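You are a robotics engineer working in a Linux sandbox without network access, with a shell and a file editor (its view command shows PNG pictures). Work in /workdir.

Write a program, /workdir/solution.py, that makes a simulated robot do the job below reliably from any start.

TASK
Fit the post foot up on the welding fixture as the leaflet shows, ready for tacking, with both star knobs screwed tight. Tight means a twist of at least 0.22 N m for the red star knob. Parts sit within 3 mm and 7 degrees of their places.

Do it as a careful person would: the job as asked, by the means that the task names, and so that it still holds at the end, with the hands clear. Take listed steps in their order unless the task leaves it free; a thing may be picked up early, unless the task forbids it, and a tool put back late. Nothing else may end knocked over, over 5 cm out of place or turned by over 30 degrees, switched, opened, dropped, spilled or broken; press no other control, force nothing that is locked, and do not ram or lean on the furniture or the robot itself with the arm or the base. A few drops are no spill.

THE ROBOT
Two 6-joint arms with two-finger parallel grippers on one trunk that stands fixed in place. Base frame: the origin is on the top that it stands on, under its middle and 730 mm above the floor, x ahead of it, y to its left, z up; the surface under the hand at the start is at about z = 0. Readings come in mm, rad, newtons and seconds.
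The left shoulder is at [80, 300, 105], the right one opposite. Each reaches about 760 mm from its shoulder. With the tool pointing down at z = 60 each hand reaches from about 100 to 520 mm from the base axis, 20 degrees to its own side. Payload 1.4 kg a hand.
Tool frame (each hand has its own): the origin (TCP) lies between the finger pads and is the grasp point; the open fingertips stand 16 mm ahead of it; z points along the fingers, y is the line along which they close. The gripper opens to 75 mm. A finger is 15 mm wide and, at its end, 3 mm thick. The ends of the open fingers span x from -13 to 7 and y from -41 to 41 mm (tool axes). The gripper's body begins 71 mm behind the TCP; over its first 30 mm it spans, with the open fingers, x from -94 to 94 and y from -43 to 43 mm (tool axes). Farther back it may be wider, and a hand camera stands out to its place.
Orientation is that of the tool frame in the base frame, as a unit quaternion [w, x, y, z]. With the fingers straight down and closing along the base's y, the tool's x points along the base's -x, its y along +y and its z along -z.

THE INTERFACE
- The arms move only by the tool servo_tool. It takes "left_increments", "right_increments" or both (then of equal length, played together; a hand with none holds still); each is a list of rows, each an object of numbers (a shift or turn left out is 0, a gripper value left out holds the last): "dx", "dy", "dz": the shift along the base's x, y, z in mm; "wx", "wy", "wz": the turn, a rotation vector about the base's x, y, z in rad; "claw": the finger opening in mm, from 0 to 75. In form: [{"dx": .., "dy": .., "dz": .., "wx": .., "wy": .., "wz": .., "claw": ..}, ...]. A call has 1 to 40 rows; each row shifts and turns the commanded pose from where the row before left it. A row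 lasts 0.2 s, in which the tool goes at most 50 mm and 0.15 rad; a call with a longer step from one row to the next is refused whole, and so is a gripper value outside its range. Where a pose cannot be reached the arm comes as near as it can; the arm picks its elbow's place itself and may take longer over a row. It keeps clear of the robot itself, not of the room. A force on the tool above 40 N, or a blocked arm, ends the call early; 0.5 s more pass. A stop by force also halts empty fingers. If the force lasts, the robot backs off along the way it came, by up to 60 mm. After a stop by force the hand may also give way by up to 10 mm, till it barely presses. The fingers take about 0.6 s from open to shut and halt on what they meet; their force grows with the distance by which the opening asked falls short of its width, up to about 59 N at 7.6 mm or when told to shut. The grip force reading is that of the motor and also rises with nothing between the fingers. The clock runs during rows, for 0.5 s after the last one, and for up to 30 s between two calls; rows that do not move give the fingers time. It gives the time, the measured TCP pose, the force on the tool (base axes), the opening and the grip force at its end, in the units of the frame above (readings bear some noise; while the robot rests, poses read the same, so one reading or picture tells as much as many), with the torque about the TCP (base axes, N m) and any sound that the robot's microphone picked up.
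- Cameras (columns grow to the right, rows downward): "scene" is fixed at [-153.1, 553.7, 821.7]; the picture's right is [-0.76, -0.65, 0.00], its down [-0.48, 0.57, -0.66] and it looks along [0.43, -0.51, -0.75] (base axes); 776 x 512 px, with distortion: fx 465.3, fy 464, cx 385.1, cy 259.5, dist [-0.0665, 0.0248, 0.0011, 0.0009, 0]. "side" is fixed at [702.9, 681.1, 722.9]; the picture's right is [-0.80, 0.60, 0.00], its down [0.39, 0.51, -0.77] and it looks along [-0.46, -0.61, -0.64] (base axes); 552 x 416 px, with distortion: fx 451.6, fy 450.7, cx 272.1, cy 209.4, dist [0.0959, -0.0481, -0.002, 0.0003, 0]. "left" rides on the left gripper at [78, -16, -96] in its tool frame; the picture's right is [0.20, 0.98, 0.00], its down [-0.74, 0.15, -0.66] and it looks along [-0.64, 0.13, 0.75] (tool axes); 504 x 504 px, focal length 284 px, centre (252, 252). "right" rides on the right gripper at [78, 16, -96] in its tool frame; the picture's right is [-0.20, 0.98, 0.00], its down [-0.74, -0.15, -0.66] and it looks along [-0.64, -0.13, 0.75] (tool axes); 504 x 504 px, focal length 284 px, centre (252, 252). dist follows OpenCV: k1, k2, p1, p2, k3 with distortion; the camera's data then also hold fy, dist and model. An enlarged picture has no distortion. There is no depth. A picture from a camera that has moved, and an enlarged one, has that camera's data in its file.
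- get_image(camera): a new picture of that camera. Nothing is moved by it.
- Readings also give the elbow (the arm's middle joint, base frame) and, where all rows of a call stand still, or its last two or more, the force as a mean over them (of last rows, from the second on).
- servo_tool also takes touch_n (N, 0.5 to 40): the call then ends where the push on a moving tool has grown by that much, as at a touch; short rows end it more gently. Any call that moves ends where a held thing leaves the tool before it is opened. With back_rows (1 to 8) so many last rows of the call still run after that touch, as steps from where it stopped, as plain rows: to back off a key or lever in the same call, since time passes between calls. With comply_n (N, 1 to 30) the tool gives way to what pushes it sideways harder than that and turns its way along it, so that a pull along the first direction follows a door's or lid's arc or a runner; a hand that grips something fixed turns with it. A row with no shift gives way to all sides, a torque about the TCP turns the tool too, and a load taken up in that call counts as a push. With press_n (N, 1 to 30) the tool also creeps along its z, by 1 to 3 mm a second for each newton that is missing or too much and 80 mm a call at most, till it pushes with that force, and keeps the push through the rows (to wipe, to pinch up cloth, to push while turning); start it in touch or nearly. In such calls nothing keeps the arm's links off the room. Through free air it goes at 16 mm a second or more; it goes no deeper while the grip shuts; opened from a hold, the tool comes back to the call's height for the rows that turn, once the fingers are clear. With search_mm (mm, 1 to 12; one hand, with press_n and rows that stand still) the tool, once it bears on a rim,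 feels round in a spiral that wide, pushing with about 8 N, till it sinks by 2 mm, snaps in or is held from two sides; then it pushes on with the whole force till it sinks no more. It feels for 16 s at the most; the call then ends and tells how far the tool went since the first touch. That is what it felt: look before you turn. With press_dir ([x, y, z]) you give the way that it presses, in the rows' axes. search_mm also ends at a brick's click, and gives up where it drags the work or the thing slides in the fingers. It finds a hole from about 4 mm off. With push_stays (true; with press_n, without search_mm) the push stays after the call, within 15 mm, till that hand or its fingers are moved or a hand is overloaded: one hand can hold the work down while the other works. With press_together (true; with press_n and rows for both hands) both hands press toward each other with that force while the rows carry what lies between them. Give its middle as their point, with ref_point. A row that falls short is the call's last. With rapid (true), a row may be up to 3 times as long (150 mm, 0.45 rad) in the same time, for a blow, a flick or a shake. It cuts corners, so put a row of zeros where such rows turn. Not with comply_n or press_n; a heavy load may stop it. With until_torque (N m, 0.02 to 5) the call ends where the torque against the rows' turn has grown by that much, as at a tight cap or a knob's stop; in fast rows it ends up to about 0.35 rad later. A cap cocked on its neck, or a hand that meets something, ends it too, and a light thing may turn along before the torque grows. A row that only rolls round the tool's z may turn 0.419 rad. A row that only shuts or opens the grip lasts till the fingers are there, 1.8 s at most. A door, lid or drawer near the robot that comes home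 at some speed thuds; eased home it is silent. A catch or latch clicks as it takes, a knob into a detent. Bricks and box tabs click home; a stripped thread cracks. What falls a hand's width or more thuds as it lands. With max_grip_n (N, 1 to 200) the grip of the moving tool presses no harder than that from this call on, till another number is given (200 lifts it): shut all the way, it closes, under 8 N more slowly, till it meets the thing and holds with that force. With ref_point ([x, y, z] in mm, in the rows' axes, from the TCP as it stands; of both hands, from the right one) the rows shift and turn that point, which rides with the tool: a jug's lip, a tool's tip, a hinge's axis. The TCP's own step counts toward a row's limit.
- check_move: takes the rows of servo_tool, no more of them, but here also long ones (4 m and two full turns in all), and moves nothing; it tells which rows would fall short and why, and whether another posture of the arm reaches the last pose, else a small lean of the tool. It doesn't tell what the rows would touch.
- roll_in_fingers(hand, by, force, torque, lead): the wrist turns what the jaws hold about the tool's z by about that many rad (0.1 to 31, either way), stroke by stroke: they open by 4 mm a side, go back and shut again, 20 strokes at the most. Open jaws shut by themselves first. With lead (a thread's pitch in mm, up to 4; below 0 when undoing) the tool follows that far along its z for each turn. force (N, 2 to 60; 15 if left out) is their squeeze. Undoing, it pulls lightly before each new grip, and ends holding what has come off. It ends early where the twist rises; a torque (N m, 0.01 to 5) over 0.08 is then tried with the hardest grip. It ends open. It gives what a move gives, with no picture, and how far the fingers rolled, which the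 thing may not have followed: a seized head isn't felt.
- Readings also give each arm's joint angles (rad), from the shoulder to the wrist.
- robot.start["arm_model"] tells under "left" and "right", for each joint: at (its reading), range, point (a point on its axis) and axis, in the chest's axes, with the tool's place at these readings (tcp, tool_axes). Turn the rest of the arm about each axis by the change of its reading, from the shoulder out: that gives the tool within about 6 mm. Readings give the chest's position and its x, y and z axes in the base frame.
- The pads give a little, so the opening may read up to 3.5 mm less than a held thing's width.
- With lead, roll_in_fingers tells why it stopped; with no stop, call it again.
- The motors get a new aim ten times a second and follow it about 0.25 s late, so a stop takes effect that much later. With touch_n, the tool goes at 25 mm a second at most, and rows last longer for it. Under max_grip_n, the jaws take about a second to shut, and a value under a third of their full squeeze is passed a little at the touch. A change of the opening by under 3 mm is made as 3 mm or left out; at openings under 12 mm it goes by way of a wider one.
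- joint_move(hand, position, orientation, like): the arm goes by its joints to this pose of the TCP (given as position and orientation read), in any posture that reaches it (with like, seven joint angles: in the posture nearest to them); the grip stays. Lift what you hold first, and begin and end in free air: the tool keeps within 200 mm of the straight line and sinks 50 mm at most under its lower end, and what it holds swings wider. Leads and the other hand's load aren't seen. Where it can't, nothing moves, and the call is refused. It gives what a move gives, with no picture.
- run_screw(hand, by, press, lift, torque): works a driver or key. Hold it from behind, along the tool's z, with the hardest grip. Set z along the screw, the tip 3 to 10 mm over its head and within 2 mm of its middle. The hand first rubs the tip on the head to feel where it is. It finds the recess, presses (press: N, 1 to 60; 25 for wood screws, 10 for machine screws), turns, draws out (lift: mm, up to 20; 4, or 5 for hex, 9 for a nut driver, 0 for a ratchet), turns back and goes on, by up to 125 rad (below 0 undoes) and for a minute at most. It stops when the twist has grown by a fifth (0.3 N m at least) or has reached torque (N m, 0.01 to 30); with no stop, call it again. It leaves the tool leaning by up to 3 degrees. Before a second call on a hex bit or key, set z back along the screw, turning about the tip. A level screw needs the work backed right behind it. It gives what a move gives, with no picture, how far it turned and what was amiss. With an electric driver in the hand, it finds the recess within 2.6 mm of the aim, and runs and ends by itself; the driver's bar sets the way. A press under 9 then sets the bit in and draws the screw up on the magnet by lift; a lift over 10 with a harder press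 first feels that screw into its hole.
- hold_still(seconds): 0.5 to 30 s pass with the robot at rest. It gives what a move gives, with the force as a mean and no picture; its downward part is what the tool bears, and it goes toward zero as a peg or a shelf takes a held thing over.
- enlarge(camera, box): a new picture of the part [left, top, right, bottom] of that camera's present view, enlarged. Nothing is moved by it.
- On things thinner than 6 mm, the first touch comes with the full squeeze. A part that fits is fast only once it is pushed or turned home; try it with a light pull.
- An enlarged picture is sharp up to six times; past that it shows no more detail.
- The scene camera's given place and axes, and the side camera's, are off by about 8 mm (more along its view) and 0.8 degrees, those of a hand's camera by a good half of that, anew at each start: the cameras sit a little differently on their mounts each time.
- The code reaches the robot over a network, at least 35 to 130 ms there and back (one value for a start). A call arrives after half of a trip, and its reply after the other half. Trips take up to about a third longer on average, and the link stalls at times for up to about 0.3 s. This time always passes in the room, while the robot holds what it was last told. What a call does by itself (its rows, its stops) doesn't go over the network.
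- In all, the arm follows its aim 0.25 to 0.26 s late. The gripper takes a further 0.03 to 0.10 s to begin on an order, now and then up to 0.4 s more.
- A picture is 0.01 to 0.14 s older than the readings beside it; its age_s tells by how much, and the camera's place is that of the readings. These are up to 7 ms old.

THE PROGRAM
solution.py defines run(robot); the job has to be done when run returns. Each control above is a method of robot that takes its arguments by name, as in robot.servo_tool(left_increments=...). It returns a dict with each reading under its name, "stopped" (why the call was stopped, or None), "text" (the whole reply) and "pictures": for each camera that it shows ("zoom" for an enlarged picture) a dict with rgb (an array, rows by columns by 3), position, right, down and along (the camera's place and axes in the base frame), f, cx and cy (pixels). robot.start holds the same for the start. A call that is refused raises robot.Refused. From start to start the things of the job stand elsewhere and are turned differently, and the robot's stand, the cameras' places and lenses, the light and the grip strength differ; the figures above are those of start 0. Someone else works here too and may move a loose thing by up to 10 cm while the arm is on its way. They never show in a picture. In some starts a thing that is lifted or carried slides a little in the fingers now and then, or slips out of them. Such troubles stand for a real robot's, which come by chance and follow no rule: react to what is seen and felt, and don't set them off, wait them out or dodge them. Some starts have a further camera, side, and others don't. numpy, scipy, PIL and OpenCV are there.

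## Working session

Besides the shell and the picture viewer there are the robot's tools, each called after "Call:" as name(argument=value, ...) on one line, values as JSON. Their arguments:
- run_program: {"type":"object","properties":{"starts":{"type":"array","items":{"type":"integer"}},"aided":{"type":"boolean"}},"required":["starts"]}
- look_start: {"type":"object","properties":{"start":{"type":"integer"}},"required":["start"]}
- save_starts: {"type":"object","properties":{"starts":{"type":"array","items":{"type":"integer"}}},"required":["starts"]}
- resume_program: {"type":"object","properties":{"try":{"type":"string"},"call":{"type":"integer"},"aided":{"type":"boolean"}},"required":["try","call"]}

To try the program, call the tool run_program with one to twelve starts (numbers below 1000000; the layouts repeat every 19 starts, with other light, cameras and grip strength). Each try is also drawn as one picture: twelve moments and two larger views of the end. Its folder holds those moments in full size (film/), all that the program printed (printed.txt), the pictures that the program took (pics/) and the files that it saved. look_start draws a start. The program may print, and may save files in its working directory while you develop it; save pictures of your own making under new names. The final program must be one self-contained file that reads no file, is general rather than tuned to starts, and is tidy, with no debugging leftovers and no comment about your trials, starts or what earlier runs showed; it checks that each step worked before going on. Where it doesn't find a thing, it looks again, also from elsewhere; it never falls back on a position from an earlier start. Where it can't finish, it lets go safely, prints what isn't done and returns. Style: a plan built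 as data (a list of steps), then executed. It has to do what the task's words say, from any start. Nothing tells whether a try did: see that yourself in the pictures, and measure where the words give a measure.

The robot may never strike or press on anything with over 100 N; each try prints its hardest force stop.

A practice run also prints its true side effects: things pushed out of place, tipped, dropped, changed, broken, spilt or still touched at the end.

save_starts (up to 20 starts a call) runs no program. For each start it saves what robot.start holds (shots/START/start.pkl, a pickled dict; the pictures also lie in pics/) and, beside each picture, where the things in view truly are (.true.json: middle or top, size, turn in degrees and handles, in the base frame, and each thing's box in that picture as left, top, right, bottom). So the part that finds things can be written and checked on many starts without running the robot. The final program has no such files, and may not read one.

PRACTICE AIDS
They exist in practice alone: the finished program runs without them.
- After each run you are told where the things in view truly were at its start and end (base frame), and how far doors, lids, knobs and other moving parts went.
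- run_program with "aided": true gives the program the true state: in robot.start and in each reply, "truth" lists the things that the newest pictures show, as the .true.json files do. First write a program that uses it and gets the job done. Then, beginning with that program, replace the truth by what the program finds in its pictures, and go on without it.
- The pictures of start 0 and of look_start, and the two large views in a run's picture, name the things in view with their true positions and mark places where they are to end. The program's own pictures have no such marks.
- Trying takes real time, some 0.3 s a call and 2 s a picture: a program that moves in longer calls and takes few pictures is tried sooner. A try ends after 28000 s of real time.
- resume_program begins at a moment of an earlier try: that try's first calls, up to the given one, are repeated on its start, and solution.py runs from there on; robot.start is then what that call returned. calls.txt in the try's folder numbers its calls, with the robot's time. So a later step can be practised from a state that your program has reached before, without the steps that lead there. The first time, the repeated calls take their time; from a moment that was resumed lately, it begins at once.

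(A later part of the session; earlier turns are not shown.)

```bash
cd /workdir && cat src/e_vision.py src/f_world.py
```

```text
# ---------------------------------------------------------------- pictures and model fitting

def sample(image, uv):
    """The image's values at pixel places of any shape."""
    flat = uv.reshape(-1, 2).astype(np.float32)
    count = len(flat)
    grid = np.zeros((count // 1024 + 1, 1024, 2), np.float32)
    grid.reshape(-1, 2)[:count] = flat
    values = cv2.remap(image, grid, None, cv2.INTER_LINEAR, borderMode=cv2.BORDER_CONSTANT, borderValue=0)
    return values.reshape(-1, *image.shape[2:])[:count].reshape(uv.shape[:-1] + image.shape[2:])


class View:
    """One picture with its lens, the camera's pose T, and the things in the way as (shape, pose, margin)."""

    def __init__(self, picture):
        self.rgb, self.f = np.ascontiguousarray(picture["rgb"], np.uint8), float(picture["f"])
        self.centre = np.array([picture["cx"], picture["cy"]], float) - .5
        if "dist" in picture:
            lens = np.array([[self.f, 0, self.centre[0]], [0, picture.get("fy", self.f), self.centre[1]], [0, 0, 1]])
            even = np.array([[self.f, 0, self.centre[0]], [0, self.f, self.centre[1]], [0, 0, 1]])
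            self.rgb = cv2.undistort(self.rgb, lens, np.array(picture["dist"], float), None, even)
        axes = np.array([picture["right"], picture["down"], picture["along"]], float).T
        self.told = pose(picture["position"], orthonormal(axes))
        self.T, self.size, self.blockers, self.bare = self.told, np.array(self.rgb.shape[1::-1]), [], None

    @property
    def eye(self):
        return self.T[:3, 3]

    def pixels(self, points):
        local = self.T[:3, :3].T @ (points.reshape(-1, 3) - self.eye).T
        uv = local[:2] * (self.f / np.maximum(local[2], 1e-3)) + self.centre[:, None]
        return uv.T.reshape(points.shape[:-1] + (2,))

    def rays(self, uv):
        flat = (np.asarray(uv, float) - self.centre) / self.f
        return unit(np.concatenate([flat, np.ones_like(flat[..., :1])], -1) @ self.T[:3, :3].T)

    def on_level(self, uv, z):
        rays = self.rays(uv)
        return self.eye + rays * (z - self.eye[2]) / np.minimum(rays[..., 2:], -1e-3)

    def scale(self, point):
        """Pixels to the millimetre at this point."""
        return self.f / max((point - self.eye) @ self.T[:3, 2], 1.)

    def covers(self, points, border=3):
        uv = self.pixels(points)
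        return ((uv > border) & (uv < self.size - 1 - border)).all(-1)

    def sees(self, points, blockers=None):
        seen = self.covers(points)
        blockers = self.blockers if blockers is None else blockers
        if seen.any() and blockers:
            ray = points[seen].mean(0) - self.eye
            size = np.linalg.norm(points[seen] - self.eye - ray, axis=1).max()
            middles = np.array([T[:3, :3] @ shape.middle + T[:3, 3] for shape, T, _ in blockers]) - self.eye
            t = np.clip(middles @ ray / (ray @ ray), 0, 1)
            clear = np.linalg.norm(middles - t[:, None] * ray, axis=1) - 1.3 * size * t - 3
            for (shape, T, margin), clearance in zip(blockers, clear):
                if clearance < shape.radius + margin and seen.any():
                    back = inv(T)
                    seen[seen] = ~shape.hides(apply(back, points[seen]), apply(back, self.eye), margin)
        return seen

    @functools.lru_cache(8)
    def slopes(self):
        """Gradients of brightness and two colour differences, in units of the least that counts as an edge."""
        tone = cv2.LUT(self.rgb, (255 * ((np.arange(256) + 6) / 261) ** .7).astype(np.float32))
        mix = np.array([[.33, .34, .33], [.45, -.45, 0], [.25, .25, -.5]], np.float32)
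        tone = cv2.GaussianBlur(cv2.transform(tone, mix), (0, 0), .9)
        gx, gy = cv2.Sobel(tone, -1, 1, 0, scale=.125), cv2.Sobel(tone, -1, 0, 1, scale=.125)
        floor = max(.9, 3.2 * float(np.percentile(np.linalg.norm(gx[::3, ::3], axis=2), 40)))
        return gx / floor, gy / floor

    @functools.lru_cache(8)
    def coloured(self, colour):
        """Which pixels have this colour."""
        logs = np.log(cv2.blur(self.rgb, (3, 3)).astype(np.float32) + 4)
        tint = logs[..., ::2] - logs[..., 1:2]
        tint -= np.median(tint[::5, ::5], axis=(0, 1)).clip(-.2, .2)
        along = tint @ unit(colour).astype(np.float32)
        return (along > .42 * norm(colour)) & (along > .92 * np.linalg.norm(tint, axis=2))

    def hidden(self, blockers):
        """Which pixels look at the table through one of the blockers."""
        grid = np.dstack(np.meshgrid(*(np.linspace(4, size - 5, 100) for size in self.size))).reshape(-1, 2)
        coarse = ~self.sees(self.on_level(grid, 0.), blockers).reshape(100, 100)
        return cv2.dilate(cv2.resize(coarse.astype(np.uint8), tuple(self.size.tolist())), np.ones((5, 5))) > 0

    @functools.lru_cache(14)
    def grain(self, sigma):
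        """Each pixel's edge direction as a doubled angle, about 1 long on a clear edge, smeared over sigma pixels."""
        gx, gy = self.slopes()
        xx, yy, xy = dot(gx, gx), dot(gy, gy), dot(gx, gy)
        energy = xx + yy
        around = cv2.GaussianBlur(energy, (0, 0), 2)
        field = np.dstack([xx - yy, 2 * xy]) / (.5 * energy + .7 * around + 1.2)[..., None]
        return cv2.GaussianBlur(field, (0, 0), sigma) * math.hypot(1, sigma / 1.6)

    def peaks(self, uv, normals, reach):
        """Edges across each normal within reach pixels: their offsets, and weights from 0 to 1."""
        steps = np.arange(-math.ceil(reach) - 1, math.ceil(reach) + 1.5)
        places = uv[:, None] + normals[:, None] * steps[:, None]
        gx, gy = (sample(g, places) for g in self.slopes())
        nx, ny = normals[:, 0, None, None], normals[:, 1, None, None]
        across, along = np.linalg.norm(gx * nx + gy * ny, axis=2), np.linalg.norm(gx * ny - gy * nx, axis=2)
        before, here, after = across[:, :-2], across[:, 1:-1], across[:, 2:]
        strength = np.maximum(here - 1.3 * along[:, 1:-1], 0) * (here >= before) * (here > after)
        offsets = steps[1:-1] + np.clip(.5 * (before - after) / np.minimum(before - 2 * here + after, -1e-6), -.5, .5)
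        return offsets, strength ** 2 / (strength ** 2 + 1.) * (strength > .35)


class Outline:
    """The edges of a group of shapes that one view shows, in the frame of the pose T that carries the group."""

    def __init__(self, view, group, T, most=700):
        self.view, rows = view, []
        for shape, place in group:
            whole = T @ place
            edges = shape.edges(apply(inv(whole), view.eye))
            edges = edges[view.covers(apply(whole, edges[:, :3]))]
            R = place[:3, :3].T
            rows.append(np.c_[apply(place, edges[:, :3]), edges[:, 3:6] @ R, edges[:, 6:9] @ R, edges[:, 9]])
        rows = np.concatenate(rows)
        stride = len(rows) // (2 * most) + 1
        rows = rows[::stride]
        own = [(shape, T @ place, 0.) for shape, place in group]
        rows = rows[view.sees(apply(T, rows[:, :3] + .35 * rows[:, 6:9]), own + view.blockers)]
        self.points, self.steps, self.outward, self.outer = rows[:, :3], rows[:, 3:6], rows[:, 6:9], rows[:, 9] > 0
        self.stride = stride

    def project(self, T):
        """Pixel places, normals and lengths of the edge points."""
        uv = self.view.pixels(apply(T, self.points))
        along = (self.view.pixels(apply(T, self.points + .1 * self.steps)) - uv) * 10
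        length = np.linalg.norm(along, axis=1) + 1e-9
        return uv, np.c_[along[:, 1], -along[:, 0]] / length[:, None], np.minimum(length * self.stride, 15)

    def jacobian(self, T, normals):
        """How far each point moves along its normal for a nudge of T."""
        view, points = self.view, apply(T, self.points)
        local = (points - view.eye) @ view.T[:3, :3]
        push = np.c_[normals, -dot(normals, local[:, :2]) / local[:, 2]] * view.f / local[:, 2:] @ view.T[:3, :3].T
        return np.c_[push, cross(points - T[:3, 3], push)]

    def scores(self, T, nudges, blur):
        """How well the edges lie on the picture's for each of many nudges of T."""
        if not len(self.points):
            return np.zeros(len(nudges))
        uv, normals, length = self.project(T)
        pick = slice(None, None, len(uv) // 160 + 1)
        arms = self.points[pick] @ T[:3, :3].T
        spins = (nudges[:, 3:] @ SPIN.reshape(3, 9)).reshape(-1, 3, 3)
        moved = arms @ (np.eye(3) - spins + spins @ spins / 2) + (T[:3, 3] + nudges[:, None, :3])
        field = sample(self.view.grain(2 ** (round(2 * math.log2(max(blur, .7))) / 2)), self.view.pixels(moved))
        nx, ny = normals[pick].T
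        agreement = np.clip(field[..., 0] * (nx * nx - ny * ny) + field[..., 1] * 2 * nx * ny, -.3, 1)
        weight = length[pick] * np.where(self.outer[pick], 1, .7)
        return agreement @ weight / weight.sum()


class Fit:
    """A fitted pose T, the share of its edges found, their length in pixels, and the information on the pose."""

    def __init__(self, T, share=0., length=0., information=np.zeros((6, 6))):
        self.T, self.share, self.length, self.information, self.merit = T, share, length, information, share


def spread(shift_mm, turn_degrees, R=np.eye(3)):
    """The covariance of a nudge, from its deviations along and about the axes R."""
    deviations = np.r_[np.ones(3) * shift_mm, np.ones(3) * turn_degrees * DEG]
    axes = np.kron(np.eye(2), R)
    return axes @ np.diag(deviations ** 2) @ axes.T


def refine(views, group, T, expected, covariance, reaches=(5, 3)):
    """Pull the pose T of a group of shapes onto the views' edges, held toward the expected pose."""
    prior, fit = np.linalg.inv(covariance), Fit(T)
    for round_, reach in enumerate(reaches):
        last = round_ == len(reaches) - 1
        found = []
        for view in views:
            outline = Outline(view, group, T)
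            if len(outline.points):
                uv, normals, length = outline.project(T)
                found.append((outline.jacobian(T, normals), length, *view.peaks(uv, normals, reach),
                              np.where(outline.outer, 1, .6)))
        if not found:
            return Fit(T)
        J, length, offsets, weights, worth = (np.concatenate(x) for x in zip(*found))
        d, pull = np.zeros(6), gap(T, expected)
        for width in np.geomspace(reach / 2, .7 if last else reach / 4, 6):
            miss = offsets - (J @ d)[:, None]
            likely = weights * np.exp(-.5 * (miss / width) ** 2)
            weight = likely.sum(1) / (likely.sum(1) + .25) * length / 30 / max(.45, width / 2) ** 2
            mean = (likely * miss).sum(1) / (likely.sum(1) + 1e-9)
            information = J.T @ (J * weight[:, None])
            d = d + np.linalg.solve(information + prior, J.T @ (weight * mean) + prior @ (pull - d))
        T = nudge(T, d)
        hit = (weights * np.exp(-.5 * ((offsets - (J @ d)[:, None]) / 1.2) ** 2)).max(1)
        fit = Fit(T, float(hit @ (length * worth) / (length @ worth)), float(hit @ length), information)
    return fit


def surprise(T, expected, covariance):
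    """The squared number of deviations by which T is off the expected pose."""
    d = gap(expected, T)
    return float(d @ np.linalg.solve(covariance, d))


NOISE = np.clip(np.random.default_rng(1).normal(size=(1500, 6)), -2.5, 2.5)


def locate(views, group, expected, covariance, tries=3):
    """Search round the expected pose as far as the covariance allows, then refine; the best fit."""
    outlines = [o for o in (Outline(view, group, expected) for view in views) if len(o.points) > 5]
    if not outlines:
        return Fit(expected)
    root = np.linalg.cholesky(covariance)
    motion = np.concatenate([o.jacobian(expected, o.project(expected)[1]) for o in outlines]) @ root
    _, sizes, modes = np.linalg.svd(motion / math.sqrt(len(motion)), full_matrices=False)
    seeds = [np.zeros(6)]
    if sizes[0] > 1.2:
        blur = max(1., np.prod(np.maximum(sizes[:3], 1)) ** (1 / 3) / 3.2)
        cloud = NOISE * 1.15 * np.where(sizes > .6 * blur, 1, 0)
        score = sum(o.scores(expected, cloud @ modes @ root.T, blur) for o in outlines) / len(outlines)
        score = score - .004 * dot(cloud, cloud)
        seeds = []
        for _ in range(tries):
            best = cloud[np.argmax(score)]
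            score = np.where(np.linalg.norm((cloud - best) * sizes, axis=1) < 1.6 * blur, -9, score)
            width = blur
            while width > 1.5:
                near = best + NOISE[:300] * np.minimum(width / np.maximum(sizes, 1e-6), .7) * .8
                width /= 2
                rating = sum(o.scores(expected, near @ modes @ root.T, width) for o in outlines) / len(outlines)
                best = near[np.argmax(rating - .004 * dot(near, near))]
            seeds.append(best @ modes @ root.T)
    fits = [refine(views, group, nudge(expected, seed), expected, covariance) for seed in seeds]
    return max(fits, key=lambda fit: fit.share - .004 * surprise(fit.T, expected, covariance))


# ---------------------------------------------------------------- what is known of the table

class Trouble(Exception):
    """Something did not go as meant; the step has to be looked at and tried anew."""


class Thing:
    """A part or a piece of furniture at the pose T."""

    def __init__(self, shape, T, kind=None, name=None):
        self.shape, self.T, self.kind, self.name = shape, T, kind, name or kind.name
        self.holder, self.step, self.depth = None, None, 0.

    @property
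    def middle(self):
        return apply(self.T, self.shape.middle)


class Relief:
    """A height map of things, grown by each of the margins, to test many points at once."""

    CORNER, CELL, SIZE, MARGINS = np.array([-150., -825.]), 1.5, (620, 1130), (1.5, 4.5, 9.)

    def __init__(self, things):
        heights = np.full(self.SIZE, -99, np.float32)
        slabs = [apply(thing.T, piece) for thing in things for piece in thing.shape.pieces]
        for slab in sorted(slabs, key=lambda corners: corners[:, 2].max()):
            outline = cv2.convexHull(((slab[:, :2] - self.CORNER) / self.CELL * 16).astype(np.int32)[:, ::-1].copy())
            cv2.fillConvexPoly(heights, outline, float(slab[:, 2].max()), shift=4)
        self.bare, self.maps = np.maximum(heights, 0), []
        for margin in self.MARGINS:
            disc = cv2.getStructuringElement(cv2.MORPH_ELLIPSE, (2 * round(margin / self.CELL) + 1,) * 2)
            self.maps.append(cv2.dilate(self.bare, disc) + margin * .6)
        self.wide = cv2.dilate(cv2.dilate(self.maps[-1], np.ones((35, 35))), cv2.getStructuringElement(cv2.MORPH_CROSS, (3, 3)), iterations=11)

    def cells(self, points):
        cells = np.clip((points[..., :2] - self.CORNER) / self.CELL + .5, 0, np.array(self.SIZE) - 1).astype(np.int32)
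        return cells[..., 0] * self.SIZE[1] + cells[..., 1]

    def room(self, points):
        """For each point, how many of the margins it keeps."""
        index = self.cells(points)
        return sum((points[..., 2] > heights.ravel()[index]).astype(np.int8) for heights in self.maps)

    def height(self, points):
        return self.maps[-1].ravel()[self.cells(points)]

    def ground(self, points):
        return self.bare.ravel()[self.cells(points)]

    def clears_link(self, points):
        """Whether an arm's link can have its middle at these points."""
        return points[..., 2] > self.wide.ravel()[self.cells(points)] + 35


class World:
    def __init__(self):
        self.things, self.cell, self.kept = [], [], (None, None)
        self.unseen = 85.
        self.add(mast_shape(), SAME, name="mast")
        for hand in SIDE:
            self.add(Shape().prism(rectangle(76, 204), 0, 8).finish(), pose(shoulder(hand)), name="arm's foot")

    def add(self, shape, T, kind=None, name=None):
        self.things.append(Thing(shape, T, kind, name))
        return self.things[-1]

    @property
    def fixture(self):
        return self.cell[0].T

    def set_fixture(self, T):
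        """The furniture and the walls keep their places round the fixture."""
        self.cell = self.cell or [self.add(shape, T, name=name) for shape, name in (
            (FIXTURE, "fixture"), (FURNITURE, "furniture"), (walls_shape(), "walls"))]
        for thing in self.cell:
            thing.T = T

    def standing(self, without=None):
        return [thing for thing in self.things if thing.holder is None and thing is not without]

    def relief(self, without=None):
        things = self.standing(without)
        key = b"".join(thing.T.tobytes() for thing in things)
        if self.kept[0] != key:
            self.kept = key, Relief(things)
        return self.kept[1]

    def blockers(self, without=(), margin=0.):
        return [(thing.shape, thing.T, margin) for thing in self.things if thing not in without]

    def unveil(self, views, *things):
        """Let everything but these things stand in the way of the views."""
        for view in views:
            view.blockers = view.hands + self.blockers(things)
        return views
```

```bash
cd /workdir && cat src/g_arm.py src/k_steps.py src/m_main.py
```

```text
# ---------------------------------------------------------------- the arms

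GRIP = 40
FELL_SHORT = "it fell short of its aim"
ROW_KEYS = ("dx", "dy", "dz", "wx", "wy", "wz")
ERROR_SPREAD = np.r_[[6.] * 3, [1.5 * DEG] * 3, [2 * DEG] * 3, [3 * DEG, 5 * DEG], [4.] * 3, [.4 * DEG] * 3]


@functools.lru_cache(None)
def hand_points(hand, opening):
    """Points all over the hand, and how many margins each has to keep."""
    fingers = fingers_shape(opening, 5.)
    tips = fingers.corners[fingers.corners[:, 2] > 0]
    camera = apply(MOUNTS[hand], list(itertools.product((-13, 13), (-13, 13), (-24, 1))))
    bracket = np.linspace((4, 0, -108), apply(MOUNTS[hand], (0, 0, -18)), 5)
    belly = list(itertools.product((-76, -56, -36, -16), (-24, 0, 24), (-66,)))
    points = np.r_[tips, fingers.samples[:, :3], body_shape(opening).samples[:, :3], belly, camera, bracket]
    points = points[(points[:, 2] > -125) | (points[:, 2] < -190)]
    return points, np.where(points[:, 2] < -25, 2, 1)


class Arm:
    """One arm. Angles are those of the motors; poses are true ones, by the errors that calibration has found."""

    def __init__(self, robot, hand, world):
        self.robot, self.hand, self.world, self.other = robot, hand, world, None
        self.load = self.grasp = self.meant = self.width = None
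        self.set_errors(np.zeros(len(ERROR_SPREAD)))
        self.note(robot.start)
        self.command = self.reading
        self.rest = self.home = joints(hand, pose(shoulder(hand)) @ turn(EZ, 8 * SIDE[hand]) @ shift(190, 0, 190) @ turn(EY, -20) @ DOWN)

    def set_errors(self, errors):
        """The errors are a nudge of the arm's foot, offsets of five joints, and a nudge of the camera."""
        foot = pose(shoulder(self.hand))
        self.errors, self.base = errors, nudge(foot, errors[:6]) @ inv(foot)
        self.offsets, self.mount = np.r_[0, errors[6:11]], nudge(MOUNTS[self.hand], errors[11:])

    def note(self, reply):
        self.reading = pose(reply[self.hand + "_position"], from_quaternion(reply[self.hand + "_orientation"]))
        self.q, self.opening = joints(self.hand, self.reading), reply[self.hand + "_gripper_width"]
        self.force, self.twist = np.array(reply[self.hand + "_contact_force"]), reply[self.hand + "_moment"][2]
        if self.load:
            self.load.T = self.tool() @ inv(self.grasp)

    def tool(self, q=None):
        return self.base @ forward(self.hand, (self.q if q is None else q) + self.offsets)

    def solve(self, T):
        return joints(self.hand, inv(self.base) @ T) - self.offsets

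    def camera_jacobian(self, q):
        """The camera's pose, and its nudge for each of the errors."""
        T, points, axes = chain(self.hand, q + self.offsets)
        T = self.base @ T
        camera = T @ self.mount
        points = np.r_[[apply(self.base, shoulder(self.hand))] * 3, apply(self.base, points[1:]), [camera[:3, 3]] * 3]
        axes = np.r_[np.eye(3), axes[1:] @ self.base[:3, :3].T, T[:3, :3].T]
        turns = np.c_[cross(axes, camera[:3, 3] - points), axes]
        return camera, np.r_[np.eye(3, 6), turns[:8], np.c_[T[:3, :3].T, np.zeros((3, 3))], turns[8:]].T

    def rods(self, q=None):
        """The foot, upper arm, forearm, wrist and hand."""
        T, p, _ = chain(self.hand, self.q if q is None else q)
        p = apply(self.base, np.concatenate([p[..., :5, :], T[..., None, :3, 3]], -2))
        return [Rod(p[..., i, :], p[..., i + 1, :], radius) for i, radius in enumerate((44, 44, 48, 40, 75))]

    def blockers(self, margin=2.):
        T, opening = self.tool(), round(self.opening)
        return [(fingers_shape(opening), T, margin), (body_shape(opening), T, margin)] + [
            (rod, SAME, margin) for rod in self.rods()[:3]]

    def room(self, q, opening, relief, extra=None, others=None):
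        """For each of a stack of postures, the margins that the hand keeps: 0 is too few, 3 is all.
        The other arm is at home unless its rods are given."""
        points, needed = hand_points(self.hand, round(opening))
        if extra is not None:
            points, needed = np.r_[points, extra], np.r_[needed, np.ones(len(extra), int)]
        placed = apply(self.tool(q).astype(np.float32), points.astype(np.float32))
        kept = relief.room(placed)
        rods = self.rods(q)
        near = np.min([rod.distance(placed[:, ::5]).min(1) for rod in rods[:2] + (others or self.other.rods(self.other.home))], 0)
        links = np.concatenate([np.linspace(rod.a, rod.b, 5, axis=1)[:, 1:] for rod in rods[1:4]], 1)
        return kept.min(1) * (kept >= needed).all(1) * (near > 6) * relief.clears_link(links).all(1)

    # -------- moving

    def call(self, control, **arguments):
        try:
            reply = getattr(self.robot, control)(**arguments)
        except self.robot.Refused as refusal:
            raise Trouble(f"{control} was refused: {refusal}")
        self.note(reply)
        self.other.note(reply)
        return reply

    def send(self, path, claw=None, **options):
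        """Play a row for each posture of the path; why it was stopped, if it was."""
        rows = []
        for target in forward(self.hand, np.array(path)):
            d = gap(self.command, target)
            count = int(max(norm(d[:3]) / 48, norm(d[3:]) / .145) / (3 if options.get("rapid") else 1)) + 1
            step = np.r_[(d[:3] / count).round(1), (d[3:] / count).round(3)]
            for _ in range(count):
                rows.append(dict(zip(ROW_KEYS, step.tolist())))
                self.command = nudge(self.command, step)
        if claw is not None:
            rows[min(len(rows) - 1, 4)]["claw"] = float(np.clip(claw, 0, 75))
        for first in range(0, len(rows), 40):
            reply = self.call("servo_tool", **{self.hand + "_increments": rows[first:first + 40]}, **options)
            stopped = reply["stopped"] or "out of reach" in reply["text"] and FELL_SHORT
            if stopped or first + 40 >= len(rows) and norm(gap(self.command, self.reading)[:3]) > 40:
                note("SHORT", [l[:60] for l in reply["text"].split("\n") if "row" in l and not stopped])
                self.command = self.reading
                return stopped or FELL_SHORT

    @property
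    def aim(self):
        return joints(self.hand, self.command)

    def line(self, start, end, step=12.):
        """Postures along the straight line between two postures, without the first."""
        A = self.tool(start)
        d = gap(A, self.tool(end))
        count = int(max(norm(d[:3]), norm(d[3:]) * 200) / step) + 1
        path = self.solve(np.array([nudge(A, d * (i + 1) / count) for i in range(count)]))
        return list(np.where(slack(path)[:, None] > 0, path, np.linspace(start, end, count + 1)[1:]))

    def friction(self, q):
        """The angles by which friction holds the joints back from their aims."""
        reach = norm(forward(self.hand, q)[:2, 3] - shoulder(self.hand)[:2]) * (1 + .7 * (self.load.kind.mass if self.load else 0))
        return (np.array([5.5, 8, 11, 9, 15, 14.5]) + reach * np.array([0, .036, .022, .014, 0, 0])) / 1000

    def shake(self, q, swings=7):
        """A dying swing round a posture, from just over the joints' friction to under it."""
        swing = self.friction(q) * [1, 1, -1, 1, 1, 1]
        return [q + swing * size * (-1) ** i for i, size in enumerate(np.linspace(1.25, .55, swings)) for _ in range(2)] + [q]

    def dip(self, high, low):
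        """Rise to one posture and sink to a lower one, each joint pushed past its friction; the miss."""
        push = self.friction(high) * np.where(low < high - .004, -1, 1)
        self.follow([high - 1.4 * push] * 3 + list(np.linspace(high, low, 4)[1:] + push))
        return gap(forward(self.hand, low), self.reading)

    def trace(self, tools, **options):
        """Take the hand through poses with each joint's aim ahead by its friction; why it was stopped, if it was."""
        path = self.solve(np.array(tools))
        return self.send((path + .8 * self.friction(path[0]) * np.tanh(np.gradient(path, axis=0) / .002))[1:], **options)

    def roll(self, centre, start, end, pace=7, lead=0., **options):
        """Turn the hand about the z of the pose centre from one angle to another, by pace degrees a row."""
        angles = np.linspace(start, end, int(abs(end - start) / pace) + 3)
        return self.trace([centre @ shift(z=lead * (angle - start) / 360) @ turn(EZ, angle) for angle in angles], **options)

    def sweep(self, centre, opening, relief, others):
        """The least and the greatest angle to which the hand is free to roll about the z of the pose centre."""
        ends = []
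        for side in (-1, 1):
            q = self.solve(centre @ np.array([turn(EZ, side * angle) for angle in range(5, 250, 5)]))
            free = slack(q) > .06
            free[free] = self.room(q[free], opening, relief, others=others) > 0 if free.any() else []
            ends.append(5 * side * int(np.argmin(np.r_[free, False])))
        return ends

    def allow_for(self, miss):
        """Take it that the arm will miss its next aims by as much."""
        self.command = nudge(self.command, miss)

    def glide(self, q, step=12., claw=None, landing=False, free=True):
        """Go straight to a posture."""
        if not slack(q) > -.02:
            raise Trouble("a pose is out of reach")
        self.follow(self.line(self.aim, q, step), claw, landing, free)

    def follow(self, path, claw=None, landing=False, free=True):
        """A landing ends in a dying shake that frees the joints from their friction.
        What a free hand is then still off is its sag, for which later moves allow."""
        stopped = self.send(path + self.shake(path[-1]) if landing else path, claw)
        if stopped:
            raise Trouble(f"the {self.hand} arm was stopped: {stopped}")
        if landing:
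            self.miss = gap(self.command, self.reading)
            self.allow_for(self.miss * free * (1 if norm(self.miss[:3]) > 2.5 else .5))

    def set_claw(self, opening):
        """Work the fingers alone; 0 shuts them on what is between them."""
        self.call("servo_tool", **{self.hand + "_increments": [{"claw": float(min(opening, 75))}, {}]}, max_grip_n=GRIP)

    def settle(self, q, within=1.2, step=12., claw=None):
        for _ in range(4):
            self.glide(q, step, claw, landing=True)
            if norm(self.miss[:3]) < within and norm(self.miss[3:]) < .01 * within:
                return

    def raised(self, q, height):
        """The posture up to that much straight above q; where the reach ends, the shoulder lifts the rest."""
        T = self.tool(q)
        for share in (1, .75, .5, .25, 0):
            above = self.solve(shift(z=height * share) @ T) if share else q.copy()
            if slack(above) > .02 and above[2] > min(q[2] - .1, .8) or not share:
                above[1] -= height * (1 - share) / max(norm(T[:2, 3] - shoulder(self.hand)[:2]), 150)
                return above

    def route(self, start, goal, opening):
        """A path up, across and down that clears all known things, if there is one."""
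        relief = self.world.relief()
        held = apply(inv(self.grasp), self.load.shape.corners) if self.load else None
        points = hand_points(self.hand, round(opening))[0]
        points = points if held is None else np.r_[points, held]
        for up, down in sorted(itertools.product((0, 25, 50, 85, 130, 190), repeat=2), key=sum):
            a, b = self.raised(start, up), self.raised(goal, down)
            dense = np.linspace(a, b, int(np.abs(b - a).max() / .02) + 2)
            placed = apply(self.tool(dense), points)
            travelled = np.linalg.norm(placed[:, 0] - placed[0, 0], axis=1)
            to_go = np.linalg.norm(placed[:, 0] - placed[-1, 0], axis=1)
            needed = np.minimum(np.minimum(travelled, to_go) * .4, 16)
            above = (placed[..., 2] - np.maximum(relief.height(placed), self.world.unseen)).min(1)
            if (above > needed).all() and self.room(dense, opening, relief, held, self.other.rods(self.other.aim)).all():
                break
        else:
            return None
        pace = .1 if self.load else .14
        count = int(1.4 * max(np.abs(b - a).max(), np.abs(b - a)[3:].sum() / 1.5) / pace) + 2
        across = [a + (b - a) * (1 - math.cos(math.pi * (i + 1) / count)) / 2 for i in range(count)]
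        return (self.line(start, a, 20.) + [a] if up else []) + across + ([b] + self.line(b, goal, 15.) if down else [])

    def travel(self, q, claw=None, landing=False):
        if not slack(q) > -.02:
            raise Trouble("a pose is out of reach")
        for last in (False, True):
            for stops in ([q], [self.home, q], [self.rest, q], [np.r_[self.aim[0], self.home[1:]], np.r_[q[0], self.home[1:]], q]):
                legs = [self.route(a, b, max(self.opening, claw or 0)) for a, b in zip([self.aim] + stops, stops)]
                if all(legs):
                    break
            else:
                raise Trouble(f"the {self.hand} arm has no clear path")
            try:
                return self.follow(sum(legs, []), claw, landing)
            except Trouble as trouble:
                if last or FELL_SHORT not in str(trouble):
                    raise

    def rest_at(self, q):
        if np.abs(self.aim - q).max() > .1:
            self.travel(q, claw=None if self.load else 75)

    def stand_by(self):
        """Draw back and watch the fixture."""
        self.rest_at(self.rest)

    def give_way(self, q):
        """Draw back as far as is needed for the other arm to go to the posture q."""
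        way = np.linspace(self.other.aim, self.other.raised(q, 60), 12)
        points = apply(self.other.tool(np.r_[way, [q]]), hand_points(self.other.hand, 75)[0][::5]).reshape(-1, 3)
        if min(rod.distance(points).min() for rod in self.rods(self.rest)) < 45:
            self.rest_at(self.home)
        elif np.abs(self.aim - self.home).max() > .1:
            self.stand_by()

    # -------- looking

    def watch(self, point):
        """From now on, rest with the camera turned to this point."""
        turns = np.array(list(itertools.product((0, 25 * SIDE[self.hand]), [0], [0], range(-30, 11, 10), range(-60, 61, 10), range(-110, 111, 10))))
        q = self.home + turns * DEG
        q, turns = (table[self.room(q, 75, self.world.relief()) == 3] for table in (q, turns))
        sight = unit(apply(np.linalg.inv(self.tool(q) @ self.mount), [point])[:, 0])
        cost = np.linalg.norm(sight - unit([0, -.42, 1]), axis=1) + np.abs(turns) @ [.002, 0, 0, .002, .003, .0005]
        cost += np.maximum(210 - np.linalg.norm(self.tool(q)[:, :2, 3] - point[:2], axis=1), 0) / 120
        self.rest = q[np.argmin(cost + 9 * (slack(q) < .1))]

    def look(self, point=None, span=None):
        """A picture from this hand; given a point, enlarged to show a span of so many millimetres round it."""
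        camera = self.tool() @ self.mount
        local = apply(inv(camera), point) if point is not None else None
        half = 252 if local is None else int(np.clip(142 * span / max(local[2], 1), 45, 252))
        if half > 235:
            reply = self.robot.get_image(camera=self.hand)
        else:
            u, v = np.clip(local[:2] / local[2] * 284 + 252, half, 504 - half).astype(int).tolist()
            reply = self.robot.enlarge(camera=self.hand, box=[u - half, v - half, u + half, v + half])
        view = View(next(iter(reply["pictures"].values())))
        view.arm, view.q, view.opening, view.T = self, self.q, self.opening, camera
        view.other_q, view.other_opening = self.other.q, self.other.opening
        view.hands = view.blockers = self.blockers() + self.other.blockers(3.)
        return view


# ---------------------------------------------------------------- the plan

class Step:
    """A part's place on the fixture, how far it slides down into it, the kinds of parts that guide it there,
    and the twist to which it is screwed."""

    def __init__(self, kind, x, y, z, yaw=0, depth=13., guides=(), twist=0.):
        self.kind, self.place = kind, shift(x, y, z) @ turn(EZ, yaw)
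        self.depth, self.guides, self.twist = depth, guides, twist
        self.name = f"the {kind.name} at ({x}, {y})"


PLAN = [
    Step(BAR, 0, 30, 0), Step(BAR, 0, -30, 0),
    Step(POST, 0, 120, 0), Step(POST, 0, -120, 0),
    Step(PIN, 0, 60, 0), Step(PIN, 0, -60, 0),
    Step(SOLE, 0, 0, 14, depth=18.),
    Step(STRAP, 0, 90, 22, depth=20.), Step(STRAP, 0, -90, 22, yaw=180, depth=20.),
    Step(KNOB, 0, 90, 34, depth=8., twist=.42), Step(KNOB, 0, -90, 34, depth=8., twist=.42),
    Step(GUSSET, 0, 35, 22, yaw=180, depth=7., guides=(SOLE,)), Step(GUSSET, 0, -35, 22, depth=7., guides=(SOLE,)),
    Step(CHEEK, 15, 0, 22, depth=7., guides=(SOLE,)), Step(CHEEK, -15, 0, 22, depth=7., guides=(SOLE,)),
    Step(WEB, 0, 17, 22, yaw=90, depth=50., guides=(CHEEK,)), Step(WEB, 0, -17, 22, yaw=90, depth=50., guides=(CHEEK,)),
    Step(CROWN, 0, 0, 72, depth=9., guides=(WEB,)),
    Step(PIPE, 0, 0, 22, depth=56., guides=(CROWN,)),
]


def run(robot):
    world = World()
    arms = [Arm(robot, hand, world) for hand in SIDE]
    arms[0].other, arms[1].other = arms[1], arms[0]
    survey = Survey(arms, world)
    fitter = Fitter(arms, world, survey)
    to_do = list(PLAN)
    try:
        survey.explore()
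        while to_do:
            fitter.carry_out(to_do[0])
            to_do.pop(0)
    except Trouble as trouble:
        print(f"Stopped, for {trouble}. Not fitted:", "; ".join(step.name for step in to_do))
    for withdraw in [fitter.free_hands] + [arm.stand_by for arm in arms]:
        try:
            withdraw()
        except Trouble as trouble:
            print(f"The hands could not be drawn back, for {trouble}.")
```

```bash
cd /workdir && cat src/j_plan.py
```

```text
# ---------------------------------------------------------------- choosing grasps and moves

PAD = np.array([(x, 0, z) for z in range(-11, 14, 2) for x in range(5, -12, -2) if x > -6.5 - (14 - z) * .85], float)
GAP, LIFT, BACK_OFF = 5., 22., 85.
PARKING_COST, PASSING_COST = 4., 9.
Move = collections.namedtuple("Move", "cost action arm tool grasp width more", defaults=[None] * 4)
SKEWS = np.array([shift(z=9) @ turn(EX, angle) @ shift(z=-9) for angle in (-24, -12, 12, 24)])


def hand_distance(hand, opening, points):
    """How far points in the tool's frame are from the hand."""
    camera = np.linalg.norm(points - apply(MOUNTS[hand], (0, 0, -12)), axis=-1) - 24
    return np.min([fingers_shape(round(opening)).distance(points), body_shape(round(opening)).distance(points), camera], 0)


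@functools.lru_cache(None)
def grasps(kind):
    """The ways to hold a part: tool poses in its frame, the widths gripped, and costs that rise as the pads bear less."""
    table = []
    for axis, width, points in kind.grips:
        sides = (1,) if len(kind.symmetries) > 1 and not axis[2] else (1, -1)
        for point, side, angle, depth in itertools.product(points, sides, range(0, 360, 10), (16.5, 13, 10, 6, 1)):
            z = rot(axis * angle * DEG) @ (EX if axis[2] else -EZ)
            G = pose(point - depth * z, np.array([cross(axis * side, z), axis * side, z]).T)
            bearing = PAD[np.all([kind.shape.distance(apply(G, PAD + EY * s * (width / 2 - 1.2))) < 0 for s in (1, -1)], 0)]
            if len(bearing) >= 9 and hand_distance("left", width + 2 * GAP, apply(inv(G), kind.skin[::3])).min() > 3:
                leverage = norm(apply(G, bearing.mean(0)) - kind.shape.middle)
                table.append((G, width, 14 / len(bearing) + 2 / bearing.std(0).max() + leverage / 60 + 2 * (depth > 14)))
    return tuple(np.array(column) for column in zip(*table))


def strain(*postures):
    """The cost of postures by their nearness to the joints' stops."""
    margin = np.min([slack(q) for q in postures], 0)
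    return np.where(margin > .045, .08 / (np.abs(margin) + .02), np.inf)


class Holds:
    """Ways for one arm to hold a part, each with the cost of its moves so far and the first one's tool pose and grasp."""

    def __init__(self, arm, kind, G, width, cost, first=None):
        keep = np.isfinite(cost)
        self.arm, self.kind, self.G, self.width, self.cost = arm, kind, G[keep], width[keep], cost[keep]
        self.first, self.least = None if first is None else first[keep], cost.min(initial=np.inf)

    def dearer(self, extra, first=None):
        return Holds(self.arm, self.kind, self.G, self.width, self.cost + extra, self.first if first is None else first)

    def through(self, T, rise, relief, watched=False, skew=SAME):
        """Those of them with which the part can be at the pose T, and that much above it."""
        arm, held = self.arm, self.kind.symmetries[:, None] @ self.G
        tools = T @ held @ skew
        q = arm.solve(tools)
        tilt = np.arccos(np.clip(-tools[..., 2, 2], -1, 1))
        costs = np.where(tilt < 1.75, strain(q, arm.solve(shift(z=rise) @ tools)) + tilt ** 2, np.inf)
        costs += (5 if watched else 1.5) * np.maximum(.55 + tools[..., 2, :3] @ arm.mount[:3, 2], 0)
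        others = arm.other.rods(arm.other.rest if watched else arm.other.home)
        for width in np.unique(self.width):
            chosen = np.isfinite(costs) & (self.width == width)
            if chosen.any():
                costs[chosen] += np.array([np.inf, 1.2, .3, 0])[arm.room(q[chosen], width + 2 * GAP, relief, others=others)]
        best, each = costs.argmin(0), np.arange(len(self.G))
        return self.dearer(costs[best, each], np.stack([tools, held], 2)[best, each] if self.first is None else None)

    def move(self, action):
        if not len(self.G):
            return Move(np.inf, action, self.arm)
        best = self.cost.argmin()
        return Move(self.least, action, self.arm, *self.first[best], self.width[best])


def parkings(kind, world, relief):
    """Free places between the arms to put a part down, with the depth to which it goes in."""
    F = world.fixture
    slots = [(F @ step.place, step.depth) for step in PLAN if step.kind is kind and kind in (GUSSET, CHEEK, WEB)]
    places = [(T, depth) for T, depth in slots if relief.ground(T[:3, 3]) < T[2, 3] + 2]
    if kind in (BAR, POST, PIN):
        spots = [shift(x, y) @ turn(EZ, yaw) for y in range(-150, 151, 30) for x, yaw in
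                 (((-60, 90), (60, 90), (-30, 0)) if kind is BAR else ((-60, 0), (60, 0)))]
        spots = [(F @ T, 13., DECK) for T in spots if np.abs(apply(T, kind.shape.corners)[:, 1]).max() < 165]
    else:
        rests = kind.rests[:2 if kind is GUSSET else 1]
        spots = [(shift(x, y) @ turn(EZ, yaw) @ rest, 0., 0.) for x in range(130, 470, 35) for y in range(-120, 121, 40)
                 for rest in rests for yaw in range(0, 360 // (len(kind.symmetries) if rest[2, 2] > .9 else 1), 45)]
    for T, depth, level in sorted(spots, key=lambda spot: max(norm(spot[0][:3, 3] - shoulder(hand)) for hand in SIDE)):
        outline = (apply(T, kind.skin)[:, None] + np.c_[circle(6, sides=4), np.zeros(4)]).reshape(-1, 3)
        if relief.height(outline).max() < level + 6 and len(places) < (8 if kind.round else 32):
            places.append((T, depth))
    return places


MEETINGS = np.array([pose((x, 0, z), from_quaternion(q)) for x, z in ((250, 230), (330, 230), (290, 290))
                     for q in unit(np.random.default_rng(2).normal(size=(1200, 4)))])


def hands_apart(giver, A, giver_width, taker, B, taker_width):
    """How far two hands at the poses A and B stay from each other as they come and go."""
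    least = np.inf
    for out_a, out_b in ((0, 0), (0, 18), (18, 0), (0, 45), (45, 0)):
        relative = inv(A @ shift(z=-out_a)) @ B @ shift(z=-out_b)
        for one, width, two, width_two, T in ((giver, giver_width, taker, taker_width, relative),
                                              (taker, taker_width, giver, giver_width, inv(relative))):
            points = apply(T, hand_points(two.hand, round(width_two + GAP))[0][::2])
            least = min(least, hand_distance(one.hand, width + GAP, points).min() - GAP / 2)
            if least < 2:
                return least
    return least


def passing(givers, takers, relief, action):
    """The best way to pass the part in the air from one of the givers' holds to one of the takers'."""
    giver, taker, kind = givers.arm, takers.arm, givers.kind
    best, dice = Move(np.inf, action, giver), np.random.default_rng(3)
    if not len(givers.G) or not len(takers.G):
        return best
    a, b, s = (dice.integers(len(table), size=6000) for table in (givers.G, takers.G, kind.symmetries))
    a, b, s = np.unique([a, b, s], axis=1)
    A, B = givers.G[a], kind.symmetries[s] @ takers.G[b]
    costs = givers.cost[a] + takers.cost[b] + PASSING_COST
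    pads = np.linalg.norm(apply(A, [(0, 0, 8)]) - apply(B, [(0, 0, 8)]), axis=2)[:, 0]
    awkward = 2 * np.maximum(dot(A[:, :3, 2], B[:, :3, 2]) + .3, 0) + np.maximum(24 - pads, 0) / 4
    tried, places = 0, MEETINGS @ pose(-kind.shape.middle)
    for i in np.argsort(costs + awkward + dice.uniform(0, 1, len(a)))[:1200]:
        widths = givers.width[a[i]], takers.width[b[i]]
        apart = hands_apart(giver, A[i], widths[0], taker, B[i], widths[1])
        if apart < 2:
            continue
        hands = (giver, places @ A[i], widths[0]), (taker, places @ B[i], widths[1])
        postures = [(arm.solve(tools), arm.solve(tools @ shift(z=-BACK_OFF))) for arm, tools, _ in hands]
        total = costs[i] + 6 / min(apart, 12) + sum(strain(*pair) for pair in postures)
        total += sum(1.5 * np.maximum(tools[:, :3, 2] @ [0, SIDE[arm.hand], .7] + .6, 0) for arm, tools, _ in hands)
        for m in np.argsort(total)[:3]:
            if total[m] < best.cost and all(arm.room(np.array([q[m] for q in own]), width + 2 * GAP, relief,
                                                     others=arm.other.rods(others[0][m])[:4]).min() == 3
                                            for (arm, _, width), own, others in zip(hands, postures, postures[::-1])):
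                first = (hands[0][1][m], A[i]) if givers.first is None else givers.first[a[i]]
                best = Move(total[m], action, giver, *first, widths[0], (B[i], widths[1]))
        tried += 1
        if tried > 60:
            break
    return best


def next_move(arms, world, thing, goal, depth, straight, failures=0):
    """The first move on the cheapest way to get a part to its goal: at once, by putting it down for a new
    grasp, or by passing it from hand to hand. A straight grasp at the goal is one along the part's axis."""
    kind, holder, relief = thing.kind, thing.holder, world.relief(thing)
    G, width, cost = grasps(kind)
    every = [Holds(arm, kind, G, width, cost + np.random.default_rng(failures).uniform(0, max(failures - 1, 0), len(G))) for arm in arms]

    def finishing(holds):
        if straight:
            rolls = np.mean(slack(holds.arm.solve(goal @ shift(z=30) @ DOWN @ yaws(72))) > .06)
            holds = holds.dearer(np.where((holds.G[:, 2, 2] > -.995) | (rolls < .25), np.inf, 40 * max(.6 - rolls, 0)))
        return holds.through(goal, depth + 8, relief, True)

    def cheapest(moves):
        return min(moves, key=lambda move: move.cost)

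    def action(name):
        return name if holder else "pick"

    if holder:
        starts = [Holds(holder, kind, holder.meant[None], np.array([holder.width]), np.zeros(1))]
    else:
        starts = [holds.through(thing.T, max(LIFT, thing.depth + 6), relief) for holds in every]
        if not any(len(holds.G) for holds in starts):
            starts = [holds.through(thing.T, LIFT, relief, skew=skew).dearer(6 * abs(skew[1, 2])) for holds in every for skew in SKEWS]
    best = cheapest(finishing(holds).move(action("seat")) for holds in starts)
    if best.cost < min(holds.least for holds in starts) + PARKING_COST + 2:
        return best
    ends, stops = [finishing(holds) for holds in every], []
    for T, sunk_in in parkings(kind, world, relief):
        arrive = cheapest(holds.through(T, sunk_in + 8, relief, True).move(action("park")) for holds in starts)
        leave = min(holds.through(T, LIFT, relief).least for holds in ends)
        stops.append((arrive._replace(more=sunk_in), leave, T, sunk_in))
        best = cheapest([best, stops[-1][0]._replace(cost=arrive.cost + leave + PARKING_COST)])
    if best.cost < min(holds.least for holds in starts) + min(holds.least for holds in ends) + PASSING_COST:
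        return best
    best = cheapest([best] + [passing(givers, takers, relief, action("hand_over"))
                              for givers in starts for takers in ends if takers.arm is not givers.arm])
    if np.isfinite(best.cost):
        return best
    for _, leave, T, sunk_in in sorted(stops, key=lambda stop: stop[1])[:2]:
        for givers in starts:
            takers = every[arms.index(givers.arm.other)].through(T, sunk_in + 8, relief, True).dearer(leave + PARKING_COST)
            best = cheapest([best, passing(givers, takers, relief, action("hand_over"))])
    for arrive, _, T, _ in sorted(stops, key=lambda stop: stop[0].cost)[:4]:
        for holds, takers in zip(every, ends[::-1]):
            onward = passing(holds.through(T, LIFT, relief), takers, relief, "pick")
            best = cheapest([best, arrive._replace(cost=arrive.cost + PARKING_COST + onward.cost)])
    return best
```

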